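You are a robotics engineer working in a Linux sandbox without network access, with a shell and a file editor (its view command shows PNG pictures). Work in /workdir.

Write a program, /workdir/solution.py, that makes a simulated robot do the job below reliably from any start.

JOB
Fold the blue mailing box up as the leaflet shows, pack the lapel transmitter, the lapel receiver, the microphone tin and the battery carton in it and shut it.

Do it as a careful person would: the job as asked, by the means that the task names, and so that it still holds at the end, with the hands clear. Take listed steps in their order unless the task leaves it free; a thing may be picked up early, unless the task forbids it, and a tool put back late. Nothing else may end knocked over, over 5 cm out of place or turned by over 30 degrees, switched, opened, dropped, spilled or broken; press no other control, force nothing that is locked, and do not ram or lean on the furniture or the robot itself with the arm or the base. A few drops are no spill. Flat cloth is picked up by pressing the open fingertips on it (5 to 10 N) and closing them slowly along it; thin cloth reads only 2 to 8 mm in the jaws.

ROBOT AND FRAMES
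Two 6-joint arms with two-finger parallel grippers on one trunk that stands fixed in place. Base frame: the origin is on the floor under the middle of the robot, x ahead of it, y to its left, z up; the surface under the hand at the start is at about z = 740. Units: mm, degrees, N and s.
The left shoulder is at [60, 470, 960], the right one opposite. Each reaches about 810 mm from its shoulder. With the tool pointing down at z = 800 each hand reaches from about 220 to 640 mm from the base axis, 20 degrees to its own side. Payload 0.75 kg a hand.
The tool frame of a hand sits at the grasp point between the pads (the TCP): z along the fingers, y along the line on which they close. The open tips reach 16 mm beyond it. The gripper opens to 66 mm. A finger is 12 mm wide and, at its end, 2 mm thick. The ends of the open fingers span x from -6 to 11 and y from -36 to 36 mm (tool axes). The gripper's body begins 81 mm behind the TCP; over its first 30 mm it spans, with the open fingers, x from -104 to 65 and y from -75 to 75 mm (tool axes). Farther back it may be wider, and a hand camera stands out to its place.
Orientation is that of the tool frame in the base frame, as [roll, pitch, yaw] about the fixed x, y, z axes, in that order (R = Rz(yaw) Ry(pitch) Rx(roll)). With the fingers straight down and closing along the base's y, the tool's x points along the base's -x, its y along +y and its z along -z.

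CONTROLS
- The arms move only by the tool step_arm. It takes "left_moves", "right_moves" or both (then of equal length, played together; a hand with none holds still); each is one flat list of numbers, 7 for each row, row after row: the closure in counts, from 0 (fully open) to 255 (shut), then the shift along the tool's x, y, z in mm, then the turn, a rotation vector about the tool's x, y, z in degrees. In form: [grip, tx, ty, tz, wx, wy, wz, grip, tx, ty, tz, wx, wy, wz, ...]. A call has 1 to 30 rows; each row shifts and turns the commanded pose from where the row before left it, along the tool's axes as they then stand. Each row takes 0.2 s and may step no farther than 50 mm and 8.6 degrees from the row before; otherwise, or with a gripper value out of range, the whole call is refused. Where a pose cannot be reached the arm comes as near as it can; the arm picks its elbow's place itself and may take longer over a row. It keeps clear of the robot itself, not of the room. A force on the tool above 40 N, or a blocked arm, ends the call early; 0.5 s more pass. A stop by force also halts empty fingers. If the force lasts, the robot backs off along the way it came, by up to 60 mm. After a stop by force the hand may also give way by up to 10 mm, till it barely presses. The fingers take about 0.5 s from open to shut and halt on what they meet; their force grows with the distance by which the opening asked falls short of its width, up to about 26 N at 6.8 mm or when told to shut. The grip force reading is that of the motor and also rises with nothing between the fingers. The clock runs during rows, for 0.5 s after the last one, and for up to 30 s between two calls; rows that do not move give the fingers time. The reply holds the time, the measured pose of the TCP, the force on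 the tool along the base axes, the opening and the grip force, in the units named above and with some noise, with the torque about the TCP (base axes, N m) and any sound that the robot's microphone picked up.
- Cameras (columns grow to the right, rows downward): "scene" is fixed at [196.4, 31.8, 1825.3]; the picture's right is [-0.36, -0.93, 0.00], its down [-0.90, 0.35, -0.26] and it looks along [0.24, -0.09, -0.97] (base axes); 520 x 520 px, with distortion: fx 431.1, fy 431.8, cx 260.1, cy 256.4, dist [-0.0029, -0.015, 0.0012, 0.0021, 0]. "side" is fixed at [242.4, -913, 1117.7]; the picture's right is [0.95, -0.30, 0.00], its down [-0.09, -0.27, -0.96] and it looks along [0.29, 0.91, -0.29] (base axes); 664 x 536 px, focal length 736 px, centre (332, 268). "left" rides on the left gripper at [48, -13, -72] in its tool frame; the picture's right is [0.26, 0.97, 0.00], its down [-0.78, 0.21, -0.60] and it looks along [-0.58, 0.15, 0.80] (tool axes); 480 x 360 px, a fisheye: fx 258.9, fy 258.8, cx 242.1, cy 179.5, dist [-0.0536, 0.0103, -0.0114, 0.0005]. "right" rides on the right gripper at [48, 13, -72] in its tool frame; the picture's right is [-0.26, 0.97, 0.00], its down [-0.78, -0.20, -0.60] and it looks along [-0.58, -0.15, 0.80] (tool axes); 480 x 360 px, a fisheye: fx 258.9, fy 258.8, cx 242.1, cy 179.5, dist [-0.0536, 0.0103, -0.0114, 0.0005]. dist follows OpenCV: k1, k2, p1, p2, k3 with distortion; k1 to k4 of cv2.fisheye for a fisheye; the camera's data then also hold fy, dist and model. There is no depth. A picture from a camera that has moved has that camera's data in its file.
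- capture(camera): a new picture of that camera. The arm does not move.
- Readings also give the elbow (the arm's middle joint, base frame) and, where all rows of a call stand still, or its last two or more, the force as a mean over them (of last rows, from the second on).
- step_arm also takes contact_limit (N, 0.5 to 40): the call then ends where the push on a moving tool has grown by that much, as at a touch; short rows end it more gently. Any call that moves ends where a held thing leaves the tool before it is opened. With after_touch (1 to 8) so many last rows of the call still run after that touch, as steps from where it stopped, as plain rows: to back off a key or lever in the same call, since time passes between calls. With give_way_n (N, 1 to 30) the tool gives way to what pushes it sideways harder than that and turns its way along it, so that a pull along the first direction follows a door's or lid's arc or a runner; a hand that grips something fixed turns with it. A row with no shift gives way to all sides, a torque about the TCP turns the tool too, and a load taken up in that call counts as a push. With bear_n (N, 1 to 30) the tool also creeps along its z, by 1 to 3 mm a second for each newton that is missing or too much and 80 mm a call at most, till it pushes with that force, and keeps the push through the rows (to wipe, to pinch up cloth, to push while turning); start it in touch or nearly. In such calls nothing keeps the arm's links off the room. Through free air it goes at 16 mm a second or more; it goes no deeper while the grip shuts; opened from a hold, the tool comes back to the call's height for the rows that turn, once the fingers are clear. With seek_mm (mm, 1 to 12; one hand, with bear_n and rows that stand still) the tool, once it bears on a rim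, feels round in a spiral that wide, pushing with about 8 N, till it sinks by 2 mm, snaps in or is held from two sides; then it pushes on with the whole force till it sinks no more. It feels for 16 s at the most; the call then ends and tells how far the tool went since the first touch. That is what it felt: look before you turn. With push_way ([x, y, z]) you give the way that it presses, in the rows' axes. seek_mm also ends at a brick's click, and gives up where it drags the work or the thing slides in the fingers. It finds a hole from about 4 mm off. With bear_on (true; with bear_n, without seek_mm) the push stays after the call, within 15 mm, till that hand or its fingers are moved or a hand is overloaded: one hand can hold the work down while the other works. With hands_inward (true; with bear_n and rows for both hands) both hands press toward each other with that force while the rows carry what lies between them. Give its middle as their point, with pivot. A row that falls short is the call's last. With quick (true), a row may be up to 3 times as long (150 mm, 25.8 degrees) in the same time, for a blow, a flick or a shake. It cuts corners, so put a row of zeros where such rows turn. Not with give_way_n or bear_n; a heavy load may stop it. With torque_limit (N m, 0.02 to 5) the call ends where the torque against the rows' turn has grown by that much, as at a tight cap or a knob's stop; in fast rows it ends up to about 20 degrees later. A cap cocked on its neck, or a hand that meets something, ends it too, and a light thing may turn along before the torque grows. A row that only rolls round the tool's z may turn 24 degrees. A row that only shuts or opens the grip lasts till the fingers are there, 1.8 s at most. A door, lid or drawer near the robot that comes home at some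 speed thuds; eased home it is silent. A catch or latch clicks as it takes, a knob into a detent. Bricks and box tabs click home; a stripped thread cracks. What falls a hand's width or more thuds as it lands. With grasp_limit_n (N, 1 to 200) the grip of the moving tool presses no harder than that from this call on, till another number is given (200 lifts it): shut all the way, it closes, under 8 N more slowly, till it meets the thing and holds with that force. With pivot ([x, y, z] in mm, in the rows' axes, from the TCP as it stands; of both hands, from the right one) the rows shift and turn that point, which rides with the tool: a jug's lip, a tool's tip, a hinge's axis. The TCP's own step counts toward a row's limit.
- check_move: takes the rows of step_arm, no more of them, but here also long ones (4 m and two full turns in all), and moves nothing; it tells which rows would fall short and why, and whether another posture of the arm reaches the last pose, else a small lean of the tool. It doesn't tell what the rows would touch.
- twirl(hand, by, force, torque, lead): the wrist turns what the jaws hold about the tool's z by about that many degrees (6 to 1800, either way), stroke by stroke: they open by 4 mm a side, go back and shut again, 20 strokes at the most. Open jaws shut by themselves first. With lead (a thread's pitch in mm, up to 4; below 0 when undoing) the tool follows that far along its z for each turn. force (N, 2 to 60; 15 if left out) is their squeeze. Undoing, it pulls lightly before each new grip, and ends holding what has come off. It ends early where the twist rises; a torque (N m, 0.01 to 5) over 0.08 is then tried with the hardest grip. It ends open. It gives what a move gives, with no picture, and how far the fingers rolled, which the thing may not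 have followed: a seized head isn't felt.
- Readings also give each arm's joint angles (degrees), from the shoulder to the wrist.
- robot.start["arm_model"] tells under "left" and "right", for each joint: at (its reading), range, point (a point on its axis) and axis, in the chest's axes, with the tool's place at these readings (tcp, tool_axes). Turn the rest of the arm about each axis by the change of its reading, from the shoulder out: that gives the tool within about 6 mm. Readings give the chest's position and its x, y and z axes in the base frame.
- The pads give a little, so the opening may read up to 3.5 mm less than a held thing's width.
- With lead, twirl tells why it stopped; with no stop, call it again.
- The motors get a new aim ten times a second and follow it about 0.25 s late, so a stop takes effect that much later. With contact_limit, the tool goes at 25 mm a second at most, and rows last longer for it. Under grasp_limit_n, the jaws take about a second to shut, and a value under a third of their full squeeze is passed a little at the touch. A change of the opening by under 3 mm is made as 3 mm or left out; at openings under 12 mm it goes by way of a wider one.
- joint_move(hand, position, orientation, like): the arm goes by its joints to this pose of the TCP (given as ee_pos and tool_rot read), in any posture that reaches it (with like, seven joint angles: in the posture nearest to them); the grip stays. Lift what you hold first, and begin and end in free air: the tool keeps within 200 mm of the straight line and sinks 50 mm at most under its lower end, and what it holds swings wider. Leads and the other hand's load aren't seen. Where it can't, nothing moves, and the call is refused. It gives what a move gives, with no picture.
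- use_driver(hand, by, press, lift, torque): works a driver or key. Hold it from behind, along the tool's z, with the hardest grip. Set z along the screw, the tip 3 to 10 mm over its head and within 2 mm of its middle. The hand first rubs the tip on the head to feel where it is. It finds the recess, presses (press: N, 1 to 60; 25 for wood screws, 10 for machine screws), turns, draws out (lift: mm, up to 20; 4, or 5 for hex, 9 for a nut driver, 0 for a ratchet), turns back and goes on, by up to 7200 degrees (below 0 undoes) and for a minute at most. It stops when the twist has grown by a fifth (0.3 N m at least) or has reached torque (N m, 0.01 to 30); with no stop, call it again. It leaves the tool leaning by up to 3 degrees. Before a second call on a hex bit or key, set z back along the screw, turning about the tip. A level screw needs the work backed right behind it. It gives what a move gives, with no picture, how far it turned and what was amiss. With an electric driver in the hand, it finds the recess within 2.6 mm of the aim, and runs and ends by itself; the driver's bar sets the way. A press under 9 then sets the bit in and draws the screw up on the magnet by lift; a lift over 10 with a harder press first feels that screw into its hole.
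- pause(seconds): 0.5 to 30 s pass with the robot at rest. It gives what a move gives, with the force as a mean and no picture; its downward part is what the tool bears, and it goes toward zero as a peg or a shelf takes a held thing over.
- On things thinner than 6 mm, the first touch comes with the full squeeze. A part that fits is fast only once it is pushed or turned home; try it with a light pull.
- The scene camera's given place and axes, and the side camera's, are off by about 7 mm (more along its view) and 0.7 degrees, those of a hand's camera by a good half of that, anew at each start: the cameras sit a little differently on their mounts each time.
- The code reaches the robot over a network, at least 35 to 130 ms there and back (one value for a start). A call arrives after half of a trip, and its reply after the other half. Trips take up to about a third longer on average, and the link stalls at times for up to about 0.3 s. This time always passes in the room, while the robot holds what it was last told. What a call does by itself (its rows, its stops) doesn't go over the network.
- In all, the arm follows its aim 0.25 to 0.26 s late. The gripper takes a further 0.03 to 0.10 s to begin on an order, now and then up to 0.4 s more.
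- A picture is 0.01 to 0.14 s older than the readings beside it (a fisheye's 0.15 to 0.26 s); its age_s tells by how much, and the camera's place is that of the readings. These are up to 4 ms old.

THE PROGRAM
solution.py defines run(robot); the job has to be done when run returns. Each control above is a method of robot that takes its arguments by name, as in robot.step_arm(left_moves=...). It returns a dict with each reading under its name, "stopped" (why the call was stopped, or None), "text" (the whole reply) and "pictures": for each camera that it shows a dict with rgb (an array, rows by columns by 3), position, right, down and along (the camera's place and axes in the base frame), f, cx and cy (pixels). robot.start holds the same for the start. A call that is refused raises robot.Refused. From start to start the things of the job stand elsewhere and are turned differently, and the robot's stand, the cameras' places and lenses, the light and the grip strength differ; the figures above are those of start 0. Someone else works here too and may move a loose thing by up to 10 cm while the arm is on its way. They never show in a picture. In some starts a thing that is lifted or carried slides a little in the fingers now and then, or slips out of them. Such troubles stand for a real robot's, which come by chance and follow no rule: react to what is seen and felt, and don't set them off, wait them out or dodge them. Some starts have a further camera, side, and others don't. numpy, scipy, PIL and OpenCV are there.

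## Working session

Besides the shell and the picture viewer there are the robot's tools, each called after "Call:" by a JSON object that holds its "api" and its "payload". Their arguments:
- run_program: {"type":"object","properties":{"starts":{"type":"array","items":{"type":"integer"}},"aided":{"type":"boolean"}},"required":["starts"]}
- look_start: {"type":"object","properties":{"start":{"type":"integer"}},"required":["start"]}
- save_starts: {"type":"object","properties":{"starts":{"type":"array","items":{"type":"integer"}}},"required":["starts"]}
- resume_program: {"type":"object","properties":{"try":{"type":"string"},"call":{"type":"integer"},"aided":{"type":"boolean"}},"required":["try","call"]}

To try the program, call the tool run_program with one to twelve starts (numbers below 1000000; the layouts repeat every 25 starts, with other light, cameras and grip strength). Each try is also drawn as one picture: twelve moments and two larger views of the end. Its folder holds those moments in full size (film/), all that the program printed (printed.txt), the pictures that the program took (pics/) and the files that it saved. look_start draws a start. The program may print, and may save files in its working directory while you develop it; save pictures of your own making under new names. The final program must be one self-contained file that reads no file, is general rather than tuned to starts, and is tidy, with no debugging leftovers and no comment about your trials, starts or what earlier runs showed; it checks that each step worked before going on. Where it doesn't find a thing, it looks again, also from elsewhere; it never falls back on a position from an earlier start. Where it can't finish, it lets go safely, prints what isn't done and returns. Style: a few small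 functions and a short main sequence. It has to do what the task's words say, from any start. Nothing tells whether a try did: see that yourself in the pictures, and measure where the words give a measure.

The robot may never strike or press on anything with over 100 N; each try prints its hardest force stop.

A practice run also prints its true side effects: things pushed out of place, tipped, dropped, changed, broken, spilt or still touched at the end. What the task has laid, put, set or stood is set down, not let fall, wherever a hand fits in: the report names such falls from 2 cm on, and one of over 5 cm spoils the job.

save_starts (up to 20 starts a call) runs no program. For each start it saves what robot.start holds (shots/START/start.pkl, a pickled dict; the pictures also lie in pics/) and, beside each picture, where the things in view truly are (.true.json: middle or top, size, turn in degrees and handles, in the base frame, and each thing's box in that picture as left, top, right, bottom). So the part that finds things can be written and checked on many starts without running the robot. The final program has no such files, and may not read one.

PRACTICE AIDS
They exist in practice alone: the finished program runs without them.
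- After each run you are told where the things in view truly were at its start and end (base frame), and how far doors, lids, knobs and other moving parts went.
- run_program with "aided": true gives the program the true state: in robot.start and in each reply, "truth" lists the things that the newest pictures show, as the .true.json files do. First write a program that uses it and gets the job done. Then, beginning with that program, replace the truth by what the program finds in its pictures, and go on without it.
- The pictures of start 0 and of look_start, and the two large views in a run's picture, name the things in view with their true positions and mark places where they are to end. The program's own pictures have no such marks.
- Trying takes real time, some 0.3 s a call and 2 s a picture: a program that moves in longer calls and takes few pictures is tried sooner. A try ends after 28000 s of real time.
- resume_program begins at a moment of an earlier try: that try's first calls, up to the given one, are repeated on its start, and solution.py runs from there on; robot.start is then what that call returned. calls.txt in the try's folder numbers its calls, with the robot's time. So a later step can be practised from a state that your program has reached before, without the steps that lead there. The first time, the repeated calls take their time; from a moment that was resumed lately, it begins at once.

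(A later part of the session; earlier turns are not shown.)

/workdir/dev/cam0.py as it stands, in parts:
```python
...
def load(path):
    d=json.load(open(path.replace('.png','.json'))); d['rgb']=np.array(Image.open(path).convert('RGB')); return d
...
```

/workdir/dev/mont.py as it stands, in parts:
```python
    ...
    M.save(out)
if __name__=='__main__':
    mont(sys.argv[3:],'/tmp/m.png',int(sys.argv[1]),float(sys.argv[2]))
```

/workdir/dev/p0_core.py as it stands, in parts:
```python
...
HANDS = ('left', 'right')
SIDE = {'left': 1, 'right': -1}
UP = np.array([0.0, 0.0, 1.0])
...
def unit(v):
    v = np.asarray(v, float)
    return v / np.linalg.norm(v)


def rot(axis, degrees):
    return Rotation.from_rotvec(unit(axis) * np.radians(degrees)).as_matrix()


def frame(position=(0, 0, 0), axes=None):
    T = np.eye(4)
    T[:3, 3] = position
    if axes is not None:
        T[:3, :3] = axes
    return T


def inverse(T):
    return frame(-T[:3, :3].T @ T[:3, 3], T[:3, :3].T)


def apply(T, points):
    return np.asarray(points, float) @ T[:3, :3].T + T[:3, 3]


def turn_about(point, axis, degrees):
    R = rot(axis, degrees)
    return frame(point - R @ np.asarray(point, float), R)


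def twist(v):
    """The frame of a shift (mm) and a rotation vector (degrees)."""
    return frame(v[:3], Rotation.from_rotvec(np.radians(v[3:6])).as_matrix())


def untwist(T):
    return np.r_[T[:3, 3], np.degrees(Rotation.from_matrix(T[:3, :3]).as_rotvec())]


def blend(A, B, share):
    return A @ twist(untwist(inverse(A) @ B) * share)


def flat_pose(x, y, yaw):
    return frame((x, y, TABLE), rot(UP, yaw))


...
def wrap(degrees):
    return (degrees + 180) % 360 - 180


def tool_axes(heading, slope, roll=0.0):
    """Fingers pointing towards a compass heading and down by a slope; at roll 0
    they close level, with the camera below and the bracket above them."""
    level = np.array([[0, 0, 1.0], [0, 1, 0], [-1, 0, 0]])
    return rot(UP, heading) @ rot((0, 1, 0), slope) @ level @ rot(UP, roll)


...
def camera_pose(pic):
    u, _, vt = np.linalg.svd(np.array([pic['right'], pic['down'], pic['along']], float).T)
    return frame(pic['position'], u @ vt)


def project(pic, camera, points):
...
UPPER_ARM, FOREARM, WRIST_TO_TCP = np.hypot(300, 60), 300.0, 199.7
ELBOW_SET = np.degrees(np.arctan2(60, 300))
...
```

```bash
cd /workdir; cat >> dev/p0_core.py <<'E'


def joints_for(hand, T, flipped=False):
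    """Joint readings (elbow up) for a tool pose, and the reach to spare in mm."""
    s = SIDE[hand]
    w = T[:3, 3] - WRIST_TO_TCP * T[:3, 2] - (60, 470 * s, 960)
    heading, out, span = np.degrees(np.arctan2(w[1], w[0])), np.hypot(w[0], w[1]), np.linalg.norm(w)
    spare = UPPER_ARM + FOREARM - span
    at_shoulder = np.degrees(np.arccos(np.clip((UPPER_ARM**2 + span**2 - FOREARM**2) / (2 * UPPER_ARM * span), -1, 1)))
    at_elbow = np.degrees(np.arccos(np.clip((UPPER_ARM**2 + FOREARM**2 - span**2) / (2 * UPPER_ARM * FOREARM), -1, 1)))
    lean = 90 - np.degrees(np.arctan2(w[2], out)) - at_shoulder - ELBOW_SET
    bend = 180 - at_elbow + ELBOW_SET
    M = (rot(UP, heading) @ rot((0, 1, 0), lean + bend - 90)).T @ T[:3, :3] @ tool_axes(0, 0).T
    pitch = np.degrees(np.arccos(np.clip(M[0, 0], -1, 1)))
    roll = np.degrees(np.arctan2(M[1, 0], -M[2, 0]))
    spin = np.degrees(np.arctan2(M[0, 1], M[0, 2]))
    if flipped:
        roll, pitch, spin = wrap(roll + 180), -pitch, wrap(spin + 180)
    return np.array([-s * heading, lean, bend, -s * roll, pitch, -s * spin]), spare


# ---------------------------------------------------------------- the box

CARD = 2.6
HALF_W, HALF_D, WALL = 101.5, 81.5, 53.0


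def rectangle(x0, x1, y0, y1):
    return [(x0, y0), (x1, y0), (x1, y1), (x0, y1)]


def symmetric(half):
    return half + [(-x, y) for x, y in reversed(half)]


def blank_panels():
    """Each panel: its parent, a point and the axis of its crease, and its outline on the flat blank.
    The box's x runs along the front wall and its y towards the lid."""
    panels = {
        'base': (None, None, None, rectangle(-HALF_W, HALF_W, -HALF_D, HALF_D)),
        'front': ('base', (0, -81.5), (-1, 0), rectangle(-100.5, 100.5, -134.7, -81.5)),
        'rim': ('front', (0, -134.7), (-1, 0), rectangle(-98.5, 98.5, -141.5, -134.7)),
        'inner': ('rim', (0, -141.5), (-1, 0), symmetric([(98, -141.5), (95, -193)])),
        'back': ('base', (0, 81.5), (1, 0), rectangle(-100.5, 100.5, 81.5, 134.5)),
        'lid': ('back', (0, 134.5), (1, 0), rectangle(-96, 96, 134.5, 287.5)),
        'flap': ('lid', (0, 287.5), (1, 0), symmetric([(92, 287.5), (80, 332)]))}
    wing = [(96, 141), (112, 151), (128, 170), (141, 190), (141, 263), (96, 280)]
    ear = [(103.5, 78.5), (153, 78.5), (153, 119), (143, 137), (103.5, 137)]
    for s, mark in ((1, '+'), (-1, '-')):
        panels['side' + mark] = ('base', (s * HALF_W, 0), (0, -s), rectangle(s * HALF_W, s * 154.5, -78.5, 78.5))
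        panels['wing' + mark] = ('lid', (s * 96, 0), (0, -s), [(s * x, y) for x, y in wing])
        for e, end in ((1, 'back'), (-1, 'front')):
            panels[end + ' ear' + mark] = ('side' + mark, (0, e * 78.5), (e, 0), [(s * x, e * y) for x, y in ear])
    return panels


PANELS = blank_panels()


def panel_frames(folds):
    """Where each panel of the blank gets to with the creases folded by these angles."""
    out = {}
    for name, (parent, point, axis, _) in PANELS.items():
        out[name] = np.eye(4) if parent is None else out[parent] @ turn_about(
            np.r_[point, CARD / 2], np.r_[axis, 0], folds.get(name, 0.0))
    return out
E
cat > dev/p1_move.py <<'E'


# ---------------------------------------------------------------- motion

class Arms:
    """Both arms: keeps the commanded poses and turns paths into rows."""

    def __init__(self, robot):
        self.robot, self.last = robot, robot.start
        self.aim = {h: self.pose(h) for h in HANDS}
        self.grip = {h: float(np.clip((66 - self.last[h + '_width']) / 66 * 255, 0, 255)) for h in HANDS}

    def pose(self, hand):
        axes = Rotation.from_euler('xyz', self.last[hand + '_tool_rot'], degrees=True).as_matrix()
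        return frame(self.last[hand + '_ee_pos'], axes)

    def joints(self, hand):
        return np.delete(self.last[hand + '_joint angles'], 2)

    def force(self, hand):
        return np.array(self.last.get(hand + '_mean force', self.last[hand + '_contact_force']))

    def picture(self, camera):
        return self.robot.capture(camera=camera)['pictures'][camera]

    def play(self, paths, step=30.0, turn=8.0, grips=None, rest=0, **options):
        """Moves the hands through their lists of poses, together."""
        self.grip.update(grips or {})
        paths = {h: list(p) for h, p in paths.items()}
        for h in grips or {}:
            paths.setdefault(h, [self.aim[h]])
        legs = max(len(p) for p in paths.values())
        dense = {h: [self.aim[h]] for h in paths}
        for i in range(legs):
            ends = {h: p[min(i, len(p) - 1)] for h, p in paths.items()}
            starts = {h: dense[h][-1] for h in paths}
            gaps = [untwist(inverse(starts[h]) @ ends[h]) for h in paths]
            n = int(max(max(np.linalg.norm(g[:3]) / step, np.linalg.norm(g[3:]) / turn) for g in gaps)) + 1
            for h in paths:
                dense[h] += [blend(starts[h], ends[h], k / n) for k in range(1, n + 1)]
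        for h in paths:
            dense[h] += [dense[h][-1]] * rest
        total = len(next(iter(dense.values()))) - 1
        for first in range(0, total, 30):
            last = min(first + 30, total)
            moves = {h + '_moves': [float(v) for k in range(first, last)
                                    for v in np.r_[self.grip[h], untwist(inverse(d[k]) @ d[k + 1])]]
                     for h, d in dense.items()}
            self.last = self.robot.step_arm(**moves, **options)
            if self.last['stopped']:
                self.aim.update({h: self.pose(h) for h in paths})
                return self.last['stopped']
            self.aim.update({h: d[last] for h, d in dense.items()})
        return None
E
cat > dev/x_util.py <<'E'

import pickle
np.set_printoptions(precision=1,suppress=True,linewidth=200)
def truth(r):
    return {t['name'].replace('blue mailing box','box').replace('box ',''):t for t in r.get('truth',[])}
def true_box(r):
    t=truth(r)['box']; return flat_pose(t['centre'][0],t['centre'][1],t['yaw'])
def angles(r):
    t=truth(r); b=t.get('box',{})
    return 'box %s yaw %s tilt %s '%(b.get('centre'),b.get('yaw'),b.get('tilt'))+' '.join('%s=%d'%(k.replace('left','L').replace('right','R').replace(' ','_'),v['now']) for k,v in sorted(t.items()) if 'now' in v and abs(v['now'])>0.5)
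E
cat > dev/e1.py <<'E'
def run(robot):
    A=Arms(robot); B=true_box(robot.start); data=[]
    rng=np.random.default_rng(int(abs(B[0,3])))
    park={h:frame((250,450*SIDE[h],950),tool_axes(0,90)) for h in HANDS}
    A.play({h:[park[h]] for h in HANDS})
    data.append(dict(hand='scene',pic=A.picture('scene')))
    for h in HANDS:
        n=0
        while n<14:
            p=np.array([rng.uniform(300,500),rng.uniform(-120,200)*SIDE[h],rng.uniform(810,880)])
            T=frame(p,tool_axes(-SIDE[h]*rng.uniform(20,90),rng.uniform(45,90),rng.uniform(-90,90)))
            q,sp=joints_for(h,T)
            if sp<20 or q[4]<20 or abs(q[3])>100 or abs(q[5])>130 or q[1]>66: continue
            n+=1
            s=A.play({h:[T]},grips={h:[0,255,128][n%3]},rest=2)
            data.append(dict(hand=h,pic=A.picture(h),r={k:v for k,v in A.last.items() if k not in('pictures','truth')},aim=T,grip=A.grip[h]))
            print(h,s,untwist(inverse(T)@A.pose(h)),A.pose(h)[:3,3]-p,A.joints(h)-q,A.last[h+'_width'])
        A.play({h:[park[h]]})
    pickle.dump((B,data),open('calib.pkl','wb'))
E
cat > dev/mk.sh <<'E'
#!/bin/bash
cd /workdir; cat dev/p[0-9]*.py dev/x_util.py "$@" > solution.py; python3 -m py_compile solution.py
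E
chmod +x dev/mk.sh; dev/mk.sh dev/e1.py
```

```text
(no output)
```

Call:
{"api": "run_program", "payload": {"starts": [10,2], "aided": true}}

```text
start 10: the program ran to its end; ended at 99 s after 60 calls; force stops 0; side effects: none; picture: runs/004_start10/film.png
truly, at the start (base frame, mm): blue mailing box middle [388.0, -31.0, 741.0], turned 1.0 degrees; lapel transmitter middle [514.0, -312.0, 750.0], turned -90.0 degrees; blue mailing box inside top [388.0, -30.0, 743.0], turned 1.0 degrees; lapel receiver middle [383.0, -343.0, 750.0], turned -22.0 degrees; microphone tin middle [565.0, 422.0, 749.0], turned -160.0 degrees; battery carton middle [548.0, 304.0, 748.0], turned 34.0 degrees; blue mailing box front wall middle [389.0, -140.0, 741.0], turned to -0.0 degrees (shut 90.0, open 0.0); blue mailing box left lid wing middle [268.0, 182.0, 741.0], turned to 0.0 degrees (shut 90.0, open 0.0); blue mailing box lid middle [385.0, 180.0, 741.0], turned to 0.0 degrees (shut 90.0, open 0.0); blue mailing box back wall middle [387.0, 77.0, 741.0], turned to -0.0 degrees (shut 90.0, open 0.0); blue mailing box wall top middle [390.0, -170.0, 741.0], turned to -0.0 degrees (shut 90.0, open 0.0); blue mailing box left back ear middle [259.0, 74.0, 741.0], turned to 0.0 degrees (shut 90.0, open 0.0); blue mailing box left front ear middle [261.0, -141.0, 741.0], turned to -0.0 degrees (shut 90.0, open 0.0); blue mailing box inner wall middle [390.0, -199.0, 741.0], turned to -0.0 degrees (shut 90.0, open 0.0); blue mailing box left side middle [260.0, -33.0, 741.0], turned to 0.0 degrees (shut 90.0, open 0.0); blue mailing box lid flap middle [384.0, 278.0, 741.0], turned to 0.0 degrees (shut 90.0, open 0.0)
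truly, at the end (base frame, mm): blue mailing box middle [388.0, -31.0, 741.0], turned 1.0 degrees; lapel transmitter middle [514.0, -312.0, 750.0], turned -90.0 degrees; blue mailing box inside top [388.0, -30.0, 743.0], turned 1.0 degrees; lapel receiver middle [383.0, -343.0, 750.0], turned -22.0 degrees; microphone tin middle [565.0, 422.0, 749.0], turned -160.0 degrees; battery carton middle [548.0, 304.0, 748.0], turned 34.0 degrees; blue mailing box lid flap middle [384.0, 278.0, 741.0], turned to 0.0 degrees (shut 90.0, open 0.0); blue mailing box left lid wing middle [268.0, 182.0, 741.0], turned to 0.0 degrees (shut 90.0, open 0.0); blue mailing box inner wall middle [390.0, -199.0, 741.0], turned to -0.0 degrees (shut 90.0, open 0.0); blue mailing box lid middle [385.0, 180.0, 741.0], turned to 0.0 degrees (shut 90.0, open 0.0); blue mailing box left front ear middle [261.0, -141.0, 741.0], turned to -0.0 degrees (shut 90.0, open 0.0); blue mailing box wall top middle [390.0, -170.0, 741.0], turned to -0.0 degrees (shut 90.0, open 0.0); blue mailing box front wall middle [389.0, -140.0, 741.0], turned to -0.0 degrees (shut 90.0, open 0.0); blue mailing box right lid wing middle [503.0, 185.0, 741.0], turned to 0.0 degrees (shut 90.0, open 0.0); blue mailing box left back ear middle [259.0, 74.0, 741.0], turned to 0.0 degrees (shut 90.0, open 0.0); blue mailing box back wall middle [387.0, 77.0, 741.0], turned to -0.0 degrees (shut 90.0, open 0.0)
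truly, parts that move: blue mailing box front wall turns from 90 (shut) to 0 (open) degrees: -0 at the start, -0 to -0 on the way, -0 at the end; blue mailing box left lid wing turns from 90 (shut) to 0 (open) degrees: 0 at the start, 0 to 0 on the way, 0 at the end; blue mailing box lid turns from 90 (shut) to 0 (open) degrees: 0 at the start, 0 to 0 on the way, 0 at the end; blue mailing box back wall turns from 90 (shut) to 0 (open) degrees: -0 at the start, -0 to -0 on the way, -0 at the end; blue mailing box wall top turns from 90 (shut) to 0 (open) degrees: -0 at the start, -0 to -0 on the way, -0 at the end; blue mailing box left back ear turns from 90 (shut) to 0 (open) degrees: 0 at the start, 0 to 0 on the way, 0 at the end; blue mailing box left front ear turns from 90 (shut) to 0 (open) degrees: -0 at the start, -0 to -0 on the way, -0 at the end; blue mailing box inner wall turns from 90 (shut) to 0 (open) degrees: -0 at the start, -0 to -0 on the way, -0 at the end
33.0
left None [ 2.   4.6 13.9 -1.5  0.7  0.3] [  0.5   2.8 -14.5] [-0.1  1.9 -0.9 -0.3  0.6 -0.3] 65.9
left None [-1.4  1.   4.1  0.3 -0.6 -0.4] [-0.5 -2.  -3.9] [ 0.1  0.9 -0.6  0.5  0.1  0.1] 0.0
left None [-2.5  1.2 -1.7 -0.4 -0.1 -0.3] [1.4 2.4 1.8] [-0.3 -0.  -0.3  0.   0.8 -0.1] 33.0
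left None [ 1.7  3.9 10.2 -1.1  0.6 -0.5] [  0.3   3.  -10.7] [-0.   1.3 -0.1 -0.6  0.1  0.8] 65.9
left None [-2.1 -2.6  5.6  0.5  0.5 -0. ] [-2.1 -2.7 -5.6] [ 0.3  1.1 -0.6  0.2  0.3  0.3] 0.0
left None [ 3.   1.9 -0.9 -0.   0.8 -0.2] [ 2.7  2.5 -0.2] [-0.2  0.2 -0.5 -1.1  0.8  0.9] 33.0
left None [ 1.8 -2.   0.8  0.4  0.4 -0.2] [-0.4  1.4 -2.4] [-0.   0.2  0.1 -0.4  0.4  0.5] 65.9
left None [ 0.6 -1.9  4.3  0.   0.3  0.3] [-0.9 -3.6 -2.9] [ 0.4  0.7 -0.5  0.2 -0.  -0.1] 0.0
left None [ 1.7 -0.4 -1.7 -0.1  0.1 -0.4] [0.5 2.1 1.2] [-0.2 -0.3  0.2 -0.3  0.1  0.4] 33.0
left None [-2.3  3.4 -1.  -0.4 -0.2 -0.1] [2.7 3.2 0.7] [-0.3 -0.1  0.  -0.3  0.3 -0.1] 65.9
left None [ 2.1  0.4 -1.1  0.   0.6 -0.4] [0.5 2.2 0.9] [-0.  -0.  -0.1 -0.4  0.7  0.7] 0.0
left None [10.6 -3.8 10.   0.1  1.5  0.6] [ -1.5  -0.4 -15. ] [ 0.2  1.7 -1.   0.5  0.7 -0.8] 33.0
right None [-0.7  1.5 -1.6  0.2 -0.4  0.3] [-1.4 -0.   1.8] [ 0.  -0.4  0.5  0.8 -0.2 -0.5] 0.0
right None [-0.8 -1.9 -0.4  0.3 -0.2 -0.2] [ 1.5 -1.5 -0.5] [-0.1  0.   0.1 -0.5 -0.1  0.1] 33.0
right None [ 4.9 -0.1 11.7 -0.   1.   0.6] [  0.1   0.4 -12.7] [ 0.1  1.8 -1.1 -0.1  0.2  0.6] 65.9
right None [ 0.8 -0.2  1.2  0.4 -0.1 -0.5] [-0.   0.1 -1.5] [ 0.1  0.4 -0.5 -0.5  0.5 -0.1] 0.0
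right None [1.9 4.8 7.9 0.3 0.6 0.2] [-3.9  1.9 -8.4] [ 0.7  1.1 -0.4 -0.8 -0.2  1.4] 33.0
right None [ 1.1  2.2  3.1 -0.   0.1  0. ] [-0.3  3.7 -1.4] [ 0.6  0.6 -0.5  0.4 -0.2  0. ] 65.9
right None [ 2.5 -1.3 -2.8  0.1  0.3  0.7] [ 2.5 -2.5  1.9] [-0.2 -0.3  0.2 -0.5  0.2  0.9] 0.0
right None [-0.2  4.8  8.1 -0.9  0.4 -0.2] [-0.3  1.6 -9.2] [ 0.1  1.4 -1.   0.3  0.6 -0.2] 33.0
right None [ 2.1  1.1  7.4  0.7  0.3 -0.6] [-1.6  1.6 -7.4] [ 0.3  1.2 -0.5 -0.2  0.1 -0.2] 65.9
right None [-4.3 -2.3 -2.3  0.4 -0.5  0.2] [-0.6  3.5  4.1] [ 0.3 -0.3 -0.2  0.5  0.2  0.1] 0.0
right None [ 2.7  0.8 -0.8 -0.1  0.3 -0.3] [ 1.1 -2.8  0.2] [-0.2 -0.2  0.3 -0.3  0.1 -0.2] 33.0
right None [ 1.8 -0.5  6.2 -0.4  0.7 -0.3] [-0.9  1.6 -6.2] [ 0.   1.  -0.4  0.6  0.3 -1. ] 65.9
right None [-0.4 -2.9 -0.9  0.2 -0.1 -0.2] [-0.2 -3.   0.4] [-0.1 -0.3  0.4 -0.1  0.1 -0.5] 0.0
right None [-0.9  1.3  2.4 -0.3  0.4  0.3] [-0.6  1.8 -2.1] [ 0.2  0.7 -0.5  0.1  0.4  0.4] 33.0

start 2: the program ran to its end; ended at 94 s after 60 calls; force stops 0; side effects: none; picture: runs/004_start2/film.png
truly, at the start (base frame, mm): blue mailing box middle [450.0, 104.0, 741.0], turned 3.0 degrees; lapel transmitter middle [385.0, -352.0, 750.0], turned 41.0 degrees; blue mailing box inside top [450.0, 105.0, 743.0], turned 3.0 degrees; lapel receiver middle [537.0, -336.0, 750.0], turned -178.0 degrees; microphone tin middle [277.0, 434.0, 749.0], turned 39.0 degrees; battery carton middle [424.0, 506.0, 748.0], turned 158.0 degrees; blue mailing box left back ear middle [316.0, 203.0, 741.0], turned to 0.0 degrees (shut 90.0, open 0.0); blue mailing box back wall middle [443.0, 212.0, 741.0], turned to -0.0 degrees (shut 90.0, open 0.0); blue mailing box left lid wing middle [320.0,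 311.0, 741.0], turned to 0.0 degrees (shut 90.0, open 0.0); blue mailing box lid middle [437.0, 315.0, 741.0], turned to 0.0 degrees (shut 90.0, open 0.0); blue mailing box left side middle [322.0, 96.0, 741.0], turned to 0.0 degrees (shut 90.0, open 0.0); blue mailing box left front ear middle [329.0, -11.0, 741.0], turned to -0.0 degrees (shut 90.0, open 0.0); blue mailing box lid flap middle [431.0, 413.0, 741.0], turned to 0.0 degrees (shut 90.0, open 0.0); blue mailing box right back ear middle [571.0, 219.0, 741.0], turned to 0.0 degrees (shut 90.0, open 0.0); blue mailing box right lid wing middle [554.0, 325.0, 741.0], turned to 0.0 degrees (shut 90.0, open 0.0); blue mailing box front wall middle [456.0, -4.0, 741.0], turned to -0.0 degrees (shut 90.0, open 0.0)
truly, at the end (base frame, mm): blue mailing box middle [450.0, 104.0, 741.0], turned 3.0 degrees; lapel transmitter middle [385.0, -352.0, 750.0], turned 41.0 degrees; blue mailing box inside top [450.0, 105.0, 743.0], turned 3.0 degrees; lapel receiver middle [537.0, -336.0, 750.0], turned -178.0 degrees; microphone tin middle [277.0, 434.0, 749.0], turned 39.0 degrees; battery carton middle [424.0, 506.0, 748.0], turned 158.0 degrees; blue mailing box left lid wing middle [320.0, 311.0, 741.0], turned to 0.0 degrees (shut 90.0, open 0.0); blue mailing box lid flap middle [431.0, 413.0, 741.0], turned to 0.0 degrees (shut 90.0, open 0.0); blue mailing box lid middle [437.0, 315.0, 741.0], turned to 0.0 degrees (shut 90.0, open 0.0); blue mailing box left back ear middle [316.0, 203.0, 741.0], turned to 0.0 degrees (shut 90.0, open 0.0); blue mailing box back wall middle [443.0, 212.0, 741.0], turned to -0.0 degrees (shut 90.0, open 0.0); blue mailing box right lid wing middle [554.0, 325.0, 741.0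], turned to 0.0 degrees (shut 90.0, open 0.0); blue mailing box left side middle [322.0, 96.0, 741.0], turned to 0.0 degrees (shut 90.0, open 0.0); blue mailing box right back ear middle [571.0, 219.0, 741.0], turned to 0.0 degrees (shut 90.0, open 0.0)
truly, parts that move: blue mailing box left back ear turns from 90 (shut) to 0 (open) degrees: 0 at the start, 0 to 0 on the way, 0 at the end; blue mailing box back wall turns from 90 (shut) to 0 (open) degrees: -0 at the start, -0 to -0 on the way, -0 at the end; blue mailing box left lid wing turns from 90 (shut) to 0 (open) degrees: 0 at the start, 0 to 0 on the way, 0 at the end; blue mailing box lid turns from 90 (shut) to 0 (open) degrees: 0 at the start, 0 to 0 on the way, 0 at the end; blue mailing box left side turns from 90 (shut) to 0 (open) degrees: 0 at the start, 0 to 0 on the way, 0 at the end; blue mailing box left front ear turns from 90 (shut) to 0 (open) degrees: -0 at the start, -0 to -0 on the way, -0 at the end; blue mailing box lid flap turns from 90 (shut) to 0 (open) degrees: 0 at the start, 0 to 0 on the way, 0 at the end; blue mailing box right back ear turns from 90 (shut) to 0 (open) degrees: 0 at the start, 0 to 0 on the way, 0 at the end
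33.0
left None [-0.6 -1.6 -0.4  0.1  0.3  0.3] [-1.6 -0.8  0.1] [ 0.2  0.1 -0.3 -0.2  0.5  0. ] 66.0
left None [ 0.3  3.5 11.6 -1.2  1.   0.2] [  1.1   3.3 -11.6] [-0.1  1.7 -1.  -0.4  0.8 -0.2] 0.0
left None [ 4.  -1.3  6.3 -0.2  0.8  0.3] [-2.3 -1.1 -7.1] [ 0.4  1.  -0.7 -0.9  0.5  0.7] 33.0
left None [ 2.   2.   1.7 -0.2  0.7  0.2] [ 1.3  2.  -2.3] [-0.2  0.5 -0.6  0.5  0.7 -0.9] 66.0
left None [-1.  -0.8  2.6 -0.2  0.3  0.1] [ 0.9 -1.3 -2.4] [ 0.1  0.8 -0.6 -0.1  0.2 -0.1] 0.0
left None [ 3.5  0.9 -2.2 -0.1  0.5 -0.2] [0.8 4.1 0.8] [-0.2 -0.3  0.2 -0.8  0.4  0.5] 33.0
left None [-2.8  2.8 -1.6 -0.5 -0.2  0.1] [1.3 4.  0.8] [-0.2 -0.3  0.2 -0.   0.5 -0.4] 66.0
left None [ 2.1  1.2  5.1 -0.6  0.6  0.2] [-0.8 -1.  -5.5] [ 0.   1.  -0.7  0.4  0.3 -0.6] 0.0
left None [ 1.3  1.8 -1.  -0.1  0.2 -0.1] [-0.1  2.4 -0.2] [-0.1 -0.1  0.1 -0.2  0.2  0.2] 33.0
left None [ 3.3 -5.3 10.4  1.4  0.9 -0.2] [ -2.2   3.6 -11.4] [ 0.1  1.2  0.2 -0.5  0.2  0.5] 66.0
left None [ 1.   3.8 -3.1 -0.4  0.   0.4] [2.  0.3 4.6] [-0.1 -0.4 -0.2 -0.3  0.4 -0.5] 0.0
left None [ 0.7  0.6  4.8 -0.5  0.5  0.7] [ 0.2 -2.3 -4.3] [ 0.2  1.  -0.9 -0.8  0.5  0.2] 33.0
right None [ 1.  -3.6 -2.3  0.2  0.2  0.2] [ 2.2 -2.9  2.4] [-0.3 -0.3  0.1  0.1  0.3 -0.2] 0.0
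right None [ 3.6  1.9 -2.4 -0.1  0.1 -0.5] [-2.6  3.1  2.4] [ 0.3  0.2 -0.7  0.1  0.4 -0.2] 33.0
right None [ 1.9 -1.4  9.8 -0.8  0.7  0.3] [ 1.9 -1.5 -9.8] [-0.3  1.7 -1.4  0.1  0.8 -0.1] 66.0
right None [-3.4  3.4  5.2 -0.7  0.4  0.2] [-1.9  4.6 -5. ] [ 0.5  1.2 -1.1  0.2  0.8  0.5] 0.0
right None [-4.7 -4.7 -3.5  0.5 -0.9 -0.2] [3.5 2.1 6.3] [-0.3 -0.2 -0.6  0.7  0.2 -0.7] 33.0
right None [-2.6 -0.7 -1.4  0.2  0.1 -0. ] [ 2.1 -1.8  1.3] [-0.3  0.  -0.4  0.1  0.6 -0.4] 66.0
right None [ 0.3  3.5  7.4 -0.7  0.4  0.1] [-2.5  1.  -7.8] [ 0.3  1.1 -0.5  0.1  0.1  0.2] 0.0
right None [ 0.3  0.6  4.8 -0.7 -0.  -0.3] [ 0.   0.5 -4.8] [-0.2  0.9 -0.5  0.5  0.1 -0.9] 33.0
right None [-1.2 -1.9  2.  -0.4  0.1 -0.3] [ 2.1  1.2 -1.8] [-0.2  0.8 -0.9  0.1  0.4 -0.7] 66.0
right None [-2.2 -2.9  0.7  0.1  0.5 -0.4] [ 3.7 -0.3  0.3] [-0.3  1.1 -2.4  0.3  1.8 -1. ] 0.0
right None [-3.3 -1.2  6.1 -0.8 -0.2  0.1] [-0.4  3.6 -6. ] [ 0.2  1.5 -1.3  0.5  0.6  0. ] 33.0
right None [-4.1 -0.2  0.1 -0.2 -0.4  0. ] [-2.7  2.7  1.5] [ 0.2 -0.  -0.1  0.2  0.4  0.1] 66.0
right None [-0.1 -0.6 -0.9 -0.1 -0.3  0. ] [ 0.5 -0.1  1. ] [-0.2 -0.  -0.2  0.4  0.2 -0.4] 0.0
right None [-2.2  2.1  8.6 -0.9 -0.7  0. ] [-2.1  3.8 -8. ] [ 0.3  1.6 -1.1  0.3  0.6 -0.1] 33.0
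```

```bash
cd /workdir; cat > dev/p2_see.py <<'E'


# ---------------------------------------------------------------- seeing the box

def blueness(rgb):
    """Above 0 on the blue card, below 0 on wood."""
    v = rgb.astype(np.float32)
    return (v[..., 2] - v[..., 0]) / (v[..., 2] + v[..., 0] + 20)


def sample(image, pixels):
    px = np.asarray(pixels, np.float32)
    flat = px.reshape(-1, px.shape[-2], 2)
    out = cv2.remap(image, flat[..., 0], flat[..., 1], cv2.INTER_LINEAR, borderMode=cv2.BORDER_CONSTANT)
    return out.reshape(px.shape[:-1] + image.shape[2:])


def outline_samples(spacing=7.0):
    """Points along the panels' borders: panel, place on the blank, and direction of the border."""
    names, points, along = [], [], []
    for name, (_, _, _, outline) in PANELS.items():
        corners = np.array(outline, float)
        for a, b in zip(corners, np.roll(corners, -1, axis=0)):
            n = max(1, int(np.linalg.norm(b - a) / spacing))
            for k in range(n):
                names.append(name)
                points.append(a + (b - a) * (k + 0.5) / n)
                along.append(unit(b - a))
    return np.array(names), np.array(points), np.array(along)


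EDGE_PANEL, EDGE_POINT, EDGE_ALONG = outline_samples()


def edge_points(folds):
    """The borders' points on the card's two faces, and points a little further along, in the box's frame."""
    frames = panel_frames(folds)
    T = np.array([frames[n] for n in EDGE_PANEL])
    middle = np.einsum('nij,nj->ni', T[:, :3, :2], EDGE_POINT) + T[:, :3, 3] + T[:, :3, 2] * CARD / 2
    return middle, np.einsum('nij,nj->ni', T[:, :3, :2], EDGE_ALONG), T[:, :3, 2] * CARD / 2


def silhouette(pic, camera, folds, scale=2):
    """The box's mask in a picture, with the camera given in the box's frame."""
    h, w = pic['rgb'].shape[:2]
    mask = np.zeros((h * scale, w * scale), np.uint8)
    middle, _, half = edge_points(folds)
    for name, T in panel_frames(folds).items():
        corners = np.array(PANELS[name][3], float)
        border = np.concatenate([np.linspace(a, b, 10, endpoint=False) for a, b in zip(corners, np.roll(corners, -1, 0))])
        for z in (0, CARD):
            px = project(pic, camera, apply(T, np.c_[border, np.full(len(border), z)]))
            cv2.fillPoly(mask, [np.round(np.clip((px + 0.5) * scale - 0.5, -5000, 5000) * 8).astype(np.int32)], 1, shift=3)
    return cv2.resize(mask.astype(np.float32), (w, h), interpolation=cv2.INTER_AREA)


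def match_edges(pic, camera, folds, reach):
    """For the points of the box's silhouette: where card turns to wood near them.
    Gives their numbers, the face they lie on, the picture's normals and the pixels found."""
    middle, along, half = edge_points(folds)
    px = project(pic, camera, middle)
    tangent = project(pic, camera, middle + along) - px
    normal = np.c_[tangent[:, 1], -tangent[:, 0]] / (np.linalg.norm(tangent, axis=1, keepdims=True) + 1e-9)
    face = np.sum((project(pic, camera, middle + half) - px) * normal, axis=1)
    mask = silhouette(pic, camera, folds)
    probe = (np.abs(face)[:, None] + np.array([2.0, 4.0, 7.0]))[..., None] * normal[:, None]
    ahead, behind = sample(mask, px[:, None] + probe), sample(mask, px[:, None] - probe)
    out = np.where(ahead.max(1) < 0.3, 1, 0) - np.where(behind.max(1) < 0.3, 1, 0)
    normal = normal * out[:, None]
    start = px + np.abs(face)[:, None] * normal
    steps = np.arange(-reach - 4, reach + 4.01, 0.5)
    rgb = sample(pic['rgb'].astype(np.float32), start[:, None] + steps[None, :, None] * normal[:, None])
    blue, light = blueness(rgb), rgb.max(axis=2)
    card, wood = (blue > 0.1) & (light > 30), (blue < -0.04) & (light > 70)
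    edge = card[:, :-14] & card[:, 2:-12] & wood[:, 12:-2] & wood[:, 14:]
    red = rgb[..., 0]
    rise = np.where(edge, red[:, 9:-5] - red[:, 5:-9], 0) * np.exp(-0.5 * (steps[7:-7] / (0.8 * reach + 1))**2)
    best = rise.argmax(axis=1)
    good = np.flatnonzero((out != 0) & (rise.max(axis=1) > 8) & (apply(inverse(camera), middle)[:, 2] > 25))
    window = red[good[:, None], best[good, None] + np.arange(15)]
    low, high = window[:, :3].mean(1, keepdims=True), window[:, -3:].mean(1, keepdims=True)
    share = np.clip((window - low) / np.maximum(high - low, 1), 0, 1)
    offset = steps[best[good] + 14] + 0.25 - 0.5 * share.sum(axis=1)
    return good, np.sign(face * out)[good], normal[good], start[good] + offset[:, None] * normal[good]


def edge_errors(pic, camera, folds, match):
    good, face, normal, found = match
    middle, _, half = edge_points(folds)
    return np.sum((project(pic, camera, middle[good] + face[:, None] * half[good]) - found) * normal, axis=1)
E
cat > dev/t_calib.py <<'E'
import sys
for f in ('p0_core','p2_see'): exec(open(f'/workdir/dev/{f}.py').read())
import pickle
from PIL import Image
np.set_printoptions(precision=1,suppress=True,linewidth=200)
def fitcam(pic,C0,folds={},reaches=(40,25,12,6,3,3)):
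    v=np.zeros(6)
    for reach in reaches:
        m=match_edges(pic,C0@twist(v),folds,reach)
        if len(m[0])<10: return C0,m,9
        r=least_squares(lambda v:np.r_[edge_errors(pic,C0@twist(v),folds,m),v/[10,10,10,4,4,4]*(1+reach/4)],v,loss='cauchy',f_scale=max(.7,reach/4)); v=r.x
    e=edge_errors(pic,C0@twist(v),folds,m)
    return C0@twist(v),m,np.sqrt(np.median(e**2))
def draw(pic,C,folds={},m=None,s=2):
    im=cv2.resize(pic['rgb'],None,fx=s,fy=s,interpolation=cv2.INTER_CUBIC).copy()
    mid,_,half=edge_points(folds)
    for p in project(pic,C,mid+half): cv2.circle(im,tuple(np.clip((p+.5)*s,-999,9999).astype(int).tolist()),1,(255,255,0),-1)
    if m is not None:
        for p in m[3]: cv2.circle(im,tuple(((p+.5)*s).astype(int).tolist()),1,(255,0,0),-1)
    return im
def grid(ims,cols,out='/tmp/m.png'):
    h=max(i.shape[0] for i in ims);w=max(i.shape[1] for i in ims)
    M=np.zeros((h*((len(ims)+cols-1)//cols),w*cols,3),np.uint8)
    for k,i in enumerate(ims): M[k//cols*h:k//cols*h+i.shape[0],k%cols*w:k%cols*w+i.shape[1]]=i
    Image.fromarray(M).save(out)
if __name__=='__main__':
    B,data=pickle.load(open(sys.argv[1]+'/calib.pkl','rb')); ims=[]
    for d in data[1:]:
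        pic=d['pic'];h=d['hand']; C0=inverse(B)@camera_pose(pic)
        C,m,e=fitcam(pic,C0); d['C']=B@C; d['m']=m; d['e']=e
        T=frame(d['r'][h+'_ee_pos'],Rotation.from_euler('xyz',d['r'][h+'_tool_rot'],degrees=True).as_matrix())
        Tt=B@C@inverse(camera_pose(pic))@T
        print(h,len(m[0]),'%.2f'%e,Tt[:3,3]-T[:3,3],untwist(Tt@inverse(T))[3:],np.delete(d['r'][h+'_joint angles'],2),joints_for(h,Tt)[0]-joints_for(h,T)[0])
        ims.append(draw(pic,C,{},m,1))
    grid(ims[:8]+ims[14:18],4)
    pickle.dump((B,data),open(sys.argv[1]+'/calib2.pkl','wb'))
E
time python3 dev/t_calib.py runs/004_start10
```

```text
left 56 0.25 [  0.4 -14.7  -2.4] [-3.9 -1.1  2.3] [ 51.   11.7 116.6 -10.7  33.2 -54.8] [ 1.1  0.9  0.3 -0.9 -4.4  4.9]
left 50 0.13 [-1.4 -0.   6.5] [-3.7 -0.3  2.2] [54.1 56.8 49.3  9.5 37.4 20.2] [ 0.1 -2.7  5.5  1.9 -6.2  0.8]
left 80 0.22 [-2.3 -6.9 -2.3] [-3.1 -1.   2.7] [64.9 48.5 54.9 -2.3 67.8 53.7] [ 0.6 -1.1  2.9 -0.4 -4.9  3.6]
left 77 0.24 [-4.3 -8.8 -3.4] [-2.2 -2.6  3.3] [  37.5   24.4  101.7    5.6   50.7 -107.6] [ 1.4 -1.1  2.9  0.2 -5.6  4.1]
left 52 0.16 [-3.5 -5.8 -1.4] [-3.2 -1.3  2.3] [ 52.2  40.3  76.5 -10.1  48.8  82. ] [ 0.6 -0.9  2.7 -0.7 -4.5  4.3]
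left 82 0.13 [-0.6 -4.6 -2.3] [-3.  -1.3  2.7] [56.8 33.9 79.4  0.7 60.4 36.4] [ 0.3 -1.1  2.7  0.2 -4.8  2.9]
left 51 0.25 [ -1.5 -11.   -5.7] [-2.4 -2.7  3.3] [ 48.8  29.2  87.2   0.6  62.9 -30.1] [ 1.3 -0.4  2.  -0.8 -5.2  5. ]
left 60 0.39 [ 1.9 -7.5  5.2] [-3.1 -0.1  2.4] [ 60.2  42.8  71.5  15.6  39.6 -56.4] [ 0.2 -0.4  0.8  1.4 -3.5  1.2]
left 25 0.22 [-5.  -3.5  5. ] [-5.4 -1.5  0.8] [ 53.7  46.4  63.6  -0.6  26.8 -58.1] [ 0.4 -2.   5.6  1.4 -8.8  1. ]
left 71 0.23 [ 2.9  0.  -3.3] [ 0.2 -1.4  4.1] [ 32.7  17.3 114.7  40.7  39.   -9.8] [ 0.8 -0.5  1.7  0.3 -4.5  3. ]
left 73 0.14 [ -0.3 -10.    0.5] [-3.1 -1.2  2.7] [ 54.5  20.4 105.2   7.5  37.5 -73.1] [ 0.9 -0.1  1.   0.1 -4.4  3.3]
left 92 0.18 [ 0.  -4.5 -1.1] [-3.2 -0.7  2.5] [59.4 27.8 87.9  1.  51.3 49.7] [ 0.1 -0.8  2.2  0.5 -4.6  2.4]
left 28 0.09 [-1.1 -4.4  3.6] [-5.4  0.6  0.1] [ 61.3  53.   55.7 -17.1  52.2 -32.1] [-0.7 -2.5  5.   2.4 -7.   0.4]
left 63 0.14 [-6.5 -4.   8.4] [-4.4  0.   0.7] [ 55.7  47.1  65.2 -21.2  26.9  15.5] [ 0.3 -2.   3.6 -1.6 -4.9  4.8]
right 74 0.18 [-0.1  1.6  5.7] [ 0.5 -2.3  3.2] [  26.6   18.1  120.9   69.9   32.7 -101.4] [-0.2 -0.5 -0.2  0.3  1.1 -3.9]
right 55 0.14 [-14.1   0.4   9.5] [-2.2 -2.9  1.1] [51.2 49.  66.4 33.1 36.3  7.5] [ 2.1 -2.7  2.6 -5.9 -1.2  3.7]
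right 73 0.19 [-8.  -1.1  6.2] [-2.4 -1.3  2.7] [51.2 47.4 64.5  4.6 44.9 -8. ] [ 1.1 -1.1  0.5 -2.5  1.8 -0.7]
right 78 0.10 [ 3.1 -3.1 -0.8] [-3.  -1.6  2.4] [ 68.8  47.7  66.9 -27.3  34.8  63.2] [-0.1  0.4 -0.9 -0.1  1.9 -4. ]
right 61 0.10 [-2.7  1.4  1.2] [-1.6 -0.4  3.4] [59.7 36.2 86.5 -2.5 42.7 -4.8] [ 0.5  0.4 -1.1 -0.5  1.9 -2.9]
right 115 0.20 [4.2 1.8 4.2] [ 0.2 -1.5  3.8] [ 37.   10.5 133.1  67.6  23.2 -11.5] [-0.9  0.2 -1.3 -1.8  2.1 -2.6]
right 54 0.33 [ 2.4 -1.2 -4.3] [ 0.3 -1.7  4.4] [ 59.3  47.2  64.5  19.4  43.3 -77. ] [-0.6  0.5 -0.   1.7 -0.1 -6.6]
right 74 0.19 [-3.8 -9.2  4.7] [-3.  -0.5  3.4] [ 49.7  34.2  83.9 -20.3  34.4 -37. ] [-0.2 -1.6  1.5 -0.   1.2 -4.6]
right 61 0.23 [-0.6 -4.6  1. ] [-0.1  0.4  5.4] [50.1 30.6 83.6 -1.1 63.2 57.5] [-0.5 -0.6  0.9  0.6 -0.1 -6.1]
right 84 0.19 [ 4.8 -0.7  2.9] [1.1 0.2 4.8] [  31.8   22.6  109.6   34.3   38.3 -117.8] [-1.4  1.  -2.2  1.2  3.6 -6.1]
right 58 0.16 [-3.5 -3.4 -3.9] [-2.  -1.4  2.7] [ 68.9  35.3  77.8 -15.   41.8 -55.1] [ 0.5 -0.1  0.8 -1.2  0.3 -2. ]
right 97 0.13 [-1.3  1.5  6.2] [-0.3 -1.2  3.9] [ 32.   27.2  94.1  29.2  44.6 -12.8] [ 0.1 -0.3 -0.9 -0.4  1.7 -3.3]
right 63 0.24 [ 2.  -1.   1.3] [-1.  -0.1  4.6] [54.5 30.4 87.8  3.  53.2 62.8] [-0.3  0.5 -1.2 -0.1  1.7 -4.8]
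right 84 0.23 [-2.8 -2.7 -2.7] [ 0.1 -1.3  4.8] [ 43.3  15.3 107.3   8.9  49.7 -21.7] [ 0.  -0.6  1.5  0.1 -1.4 -5. ]
real	0m9.286s
user	0m9.098s
sys	0m0.288s
```

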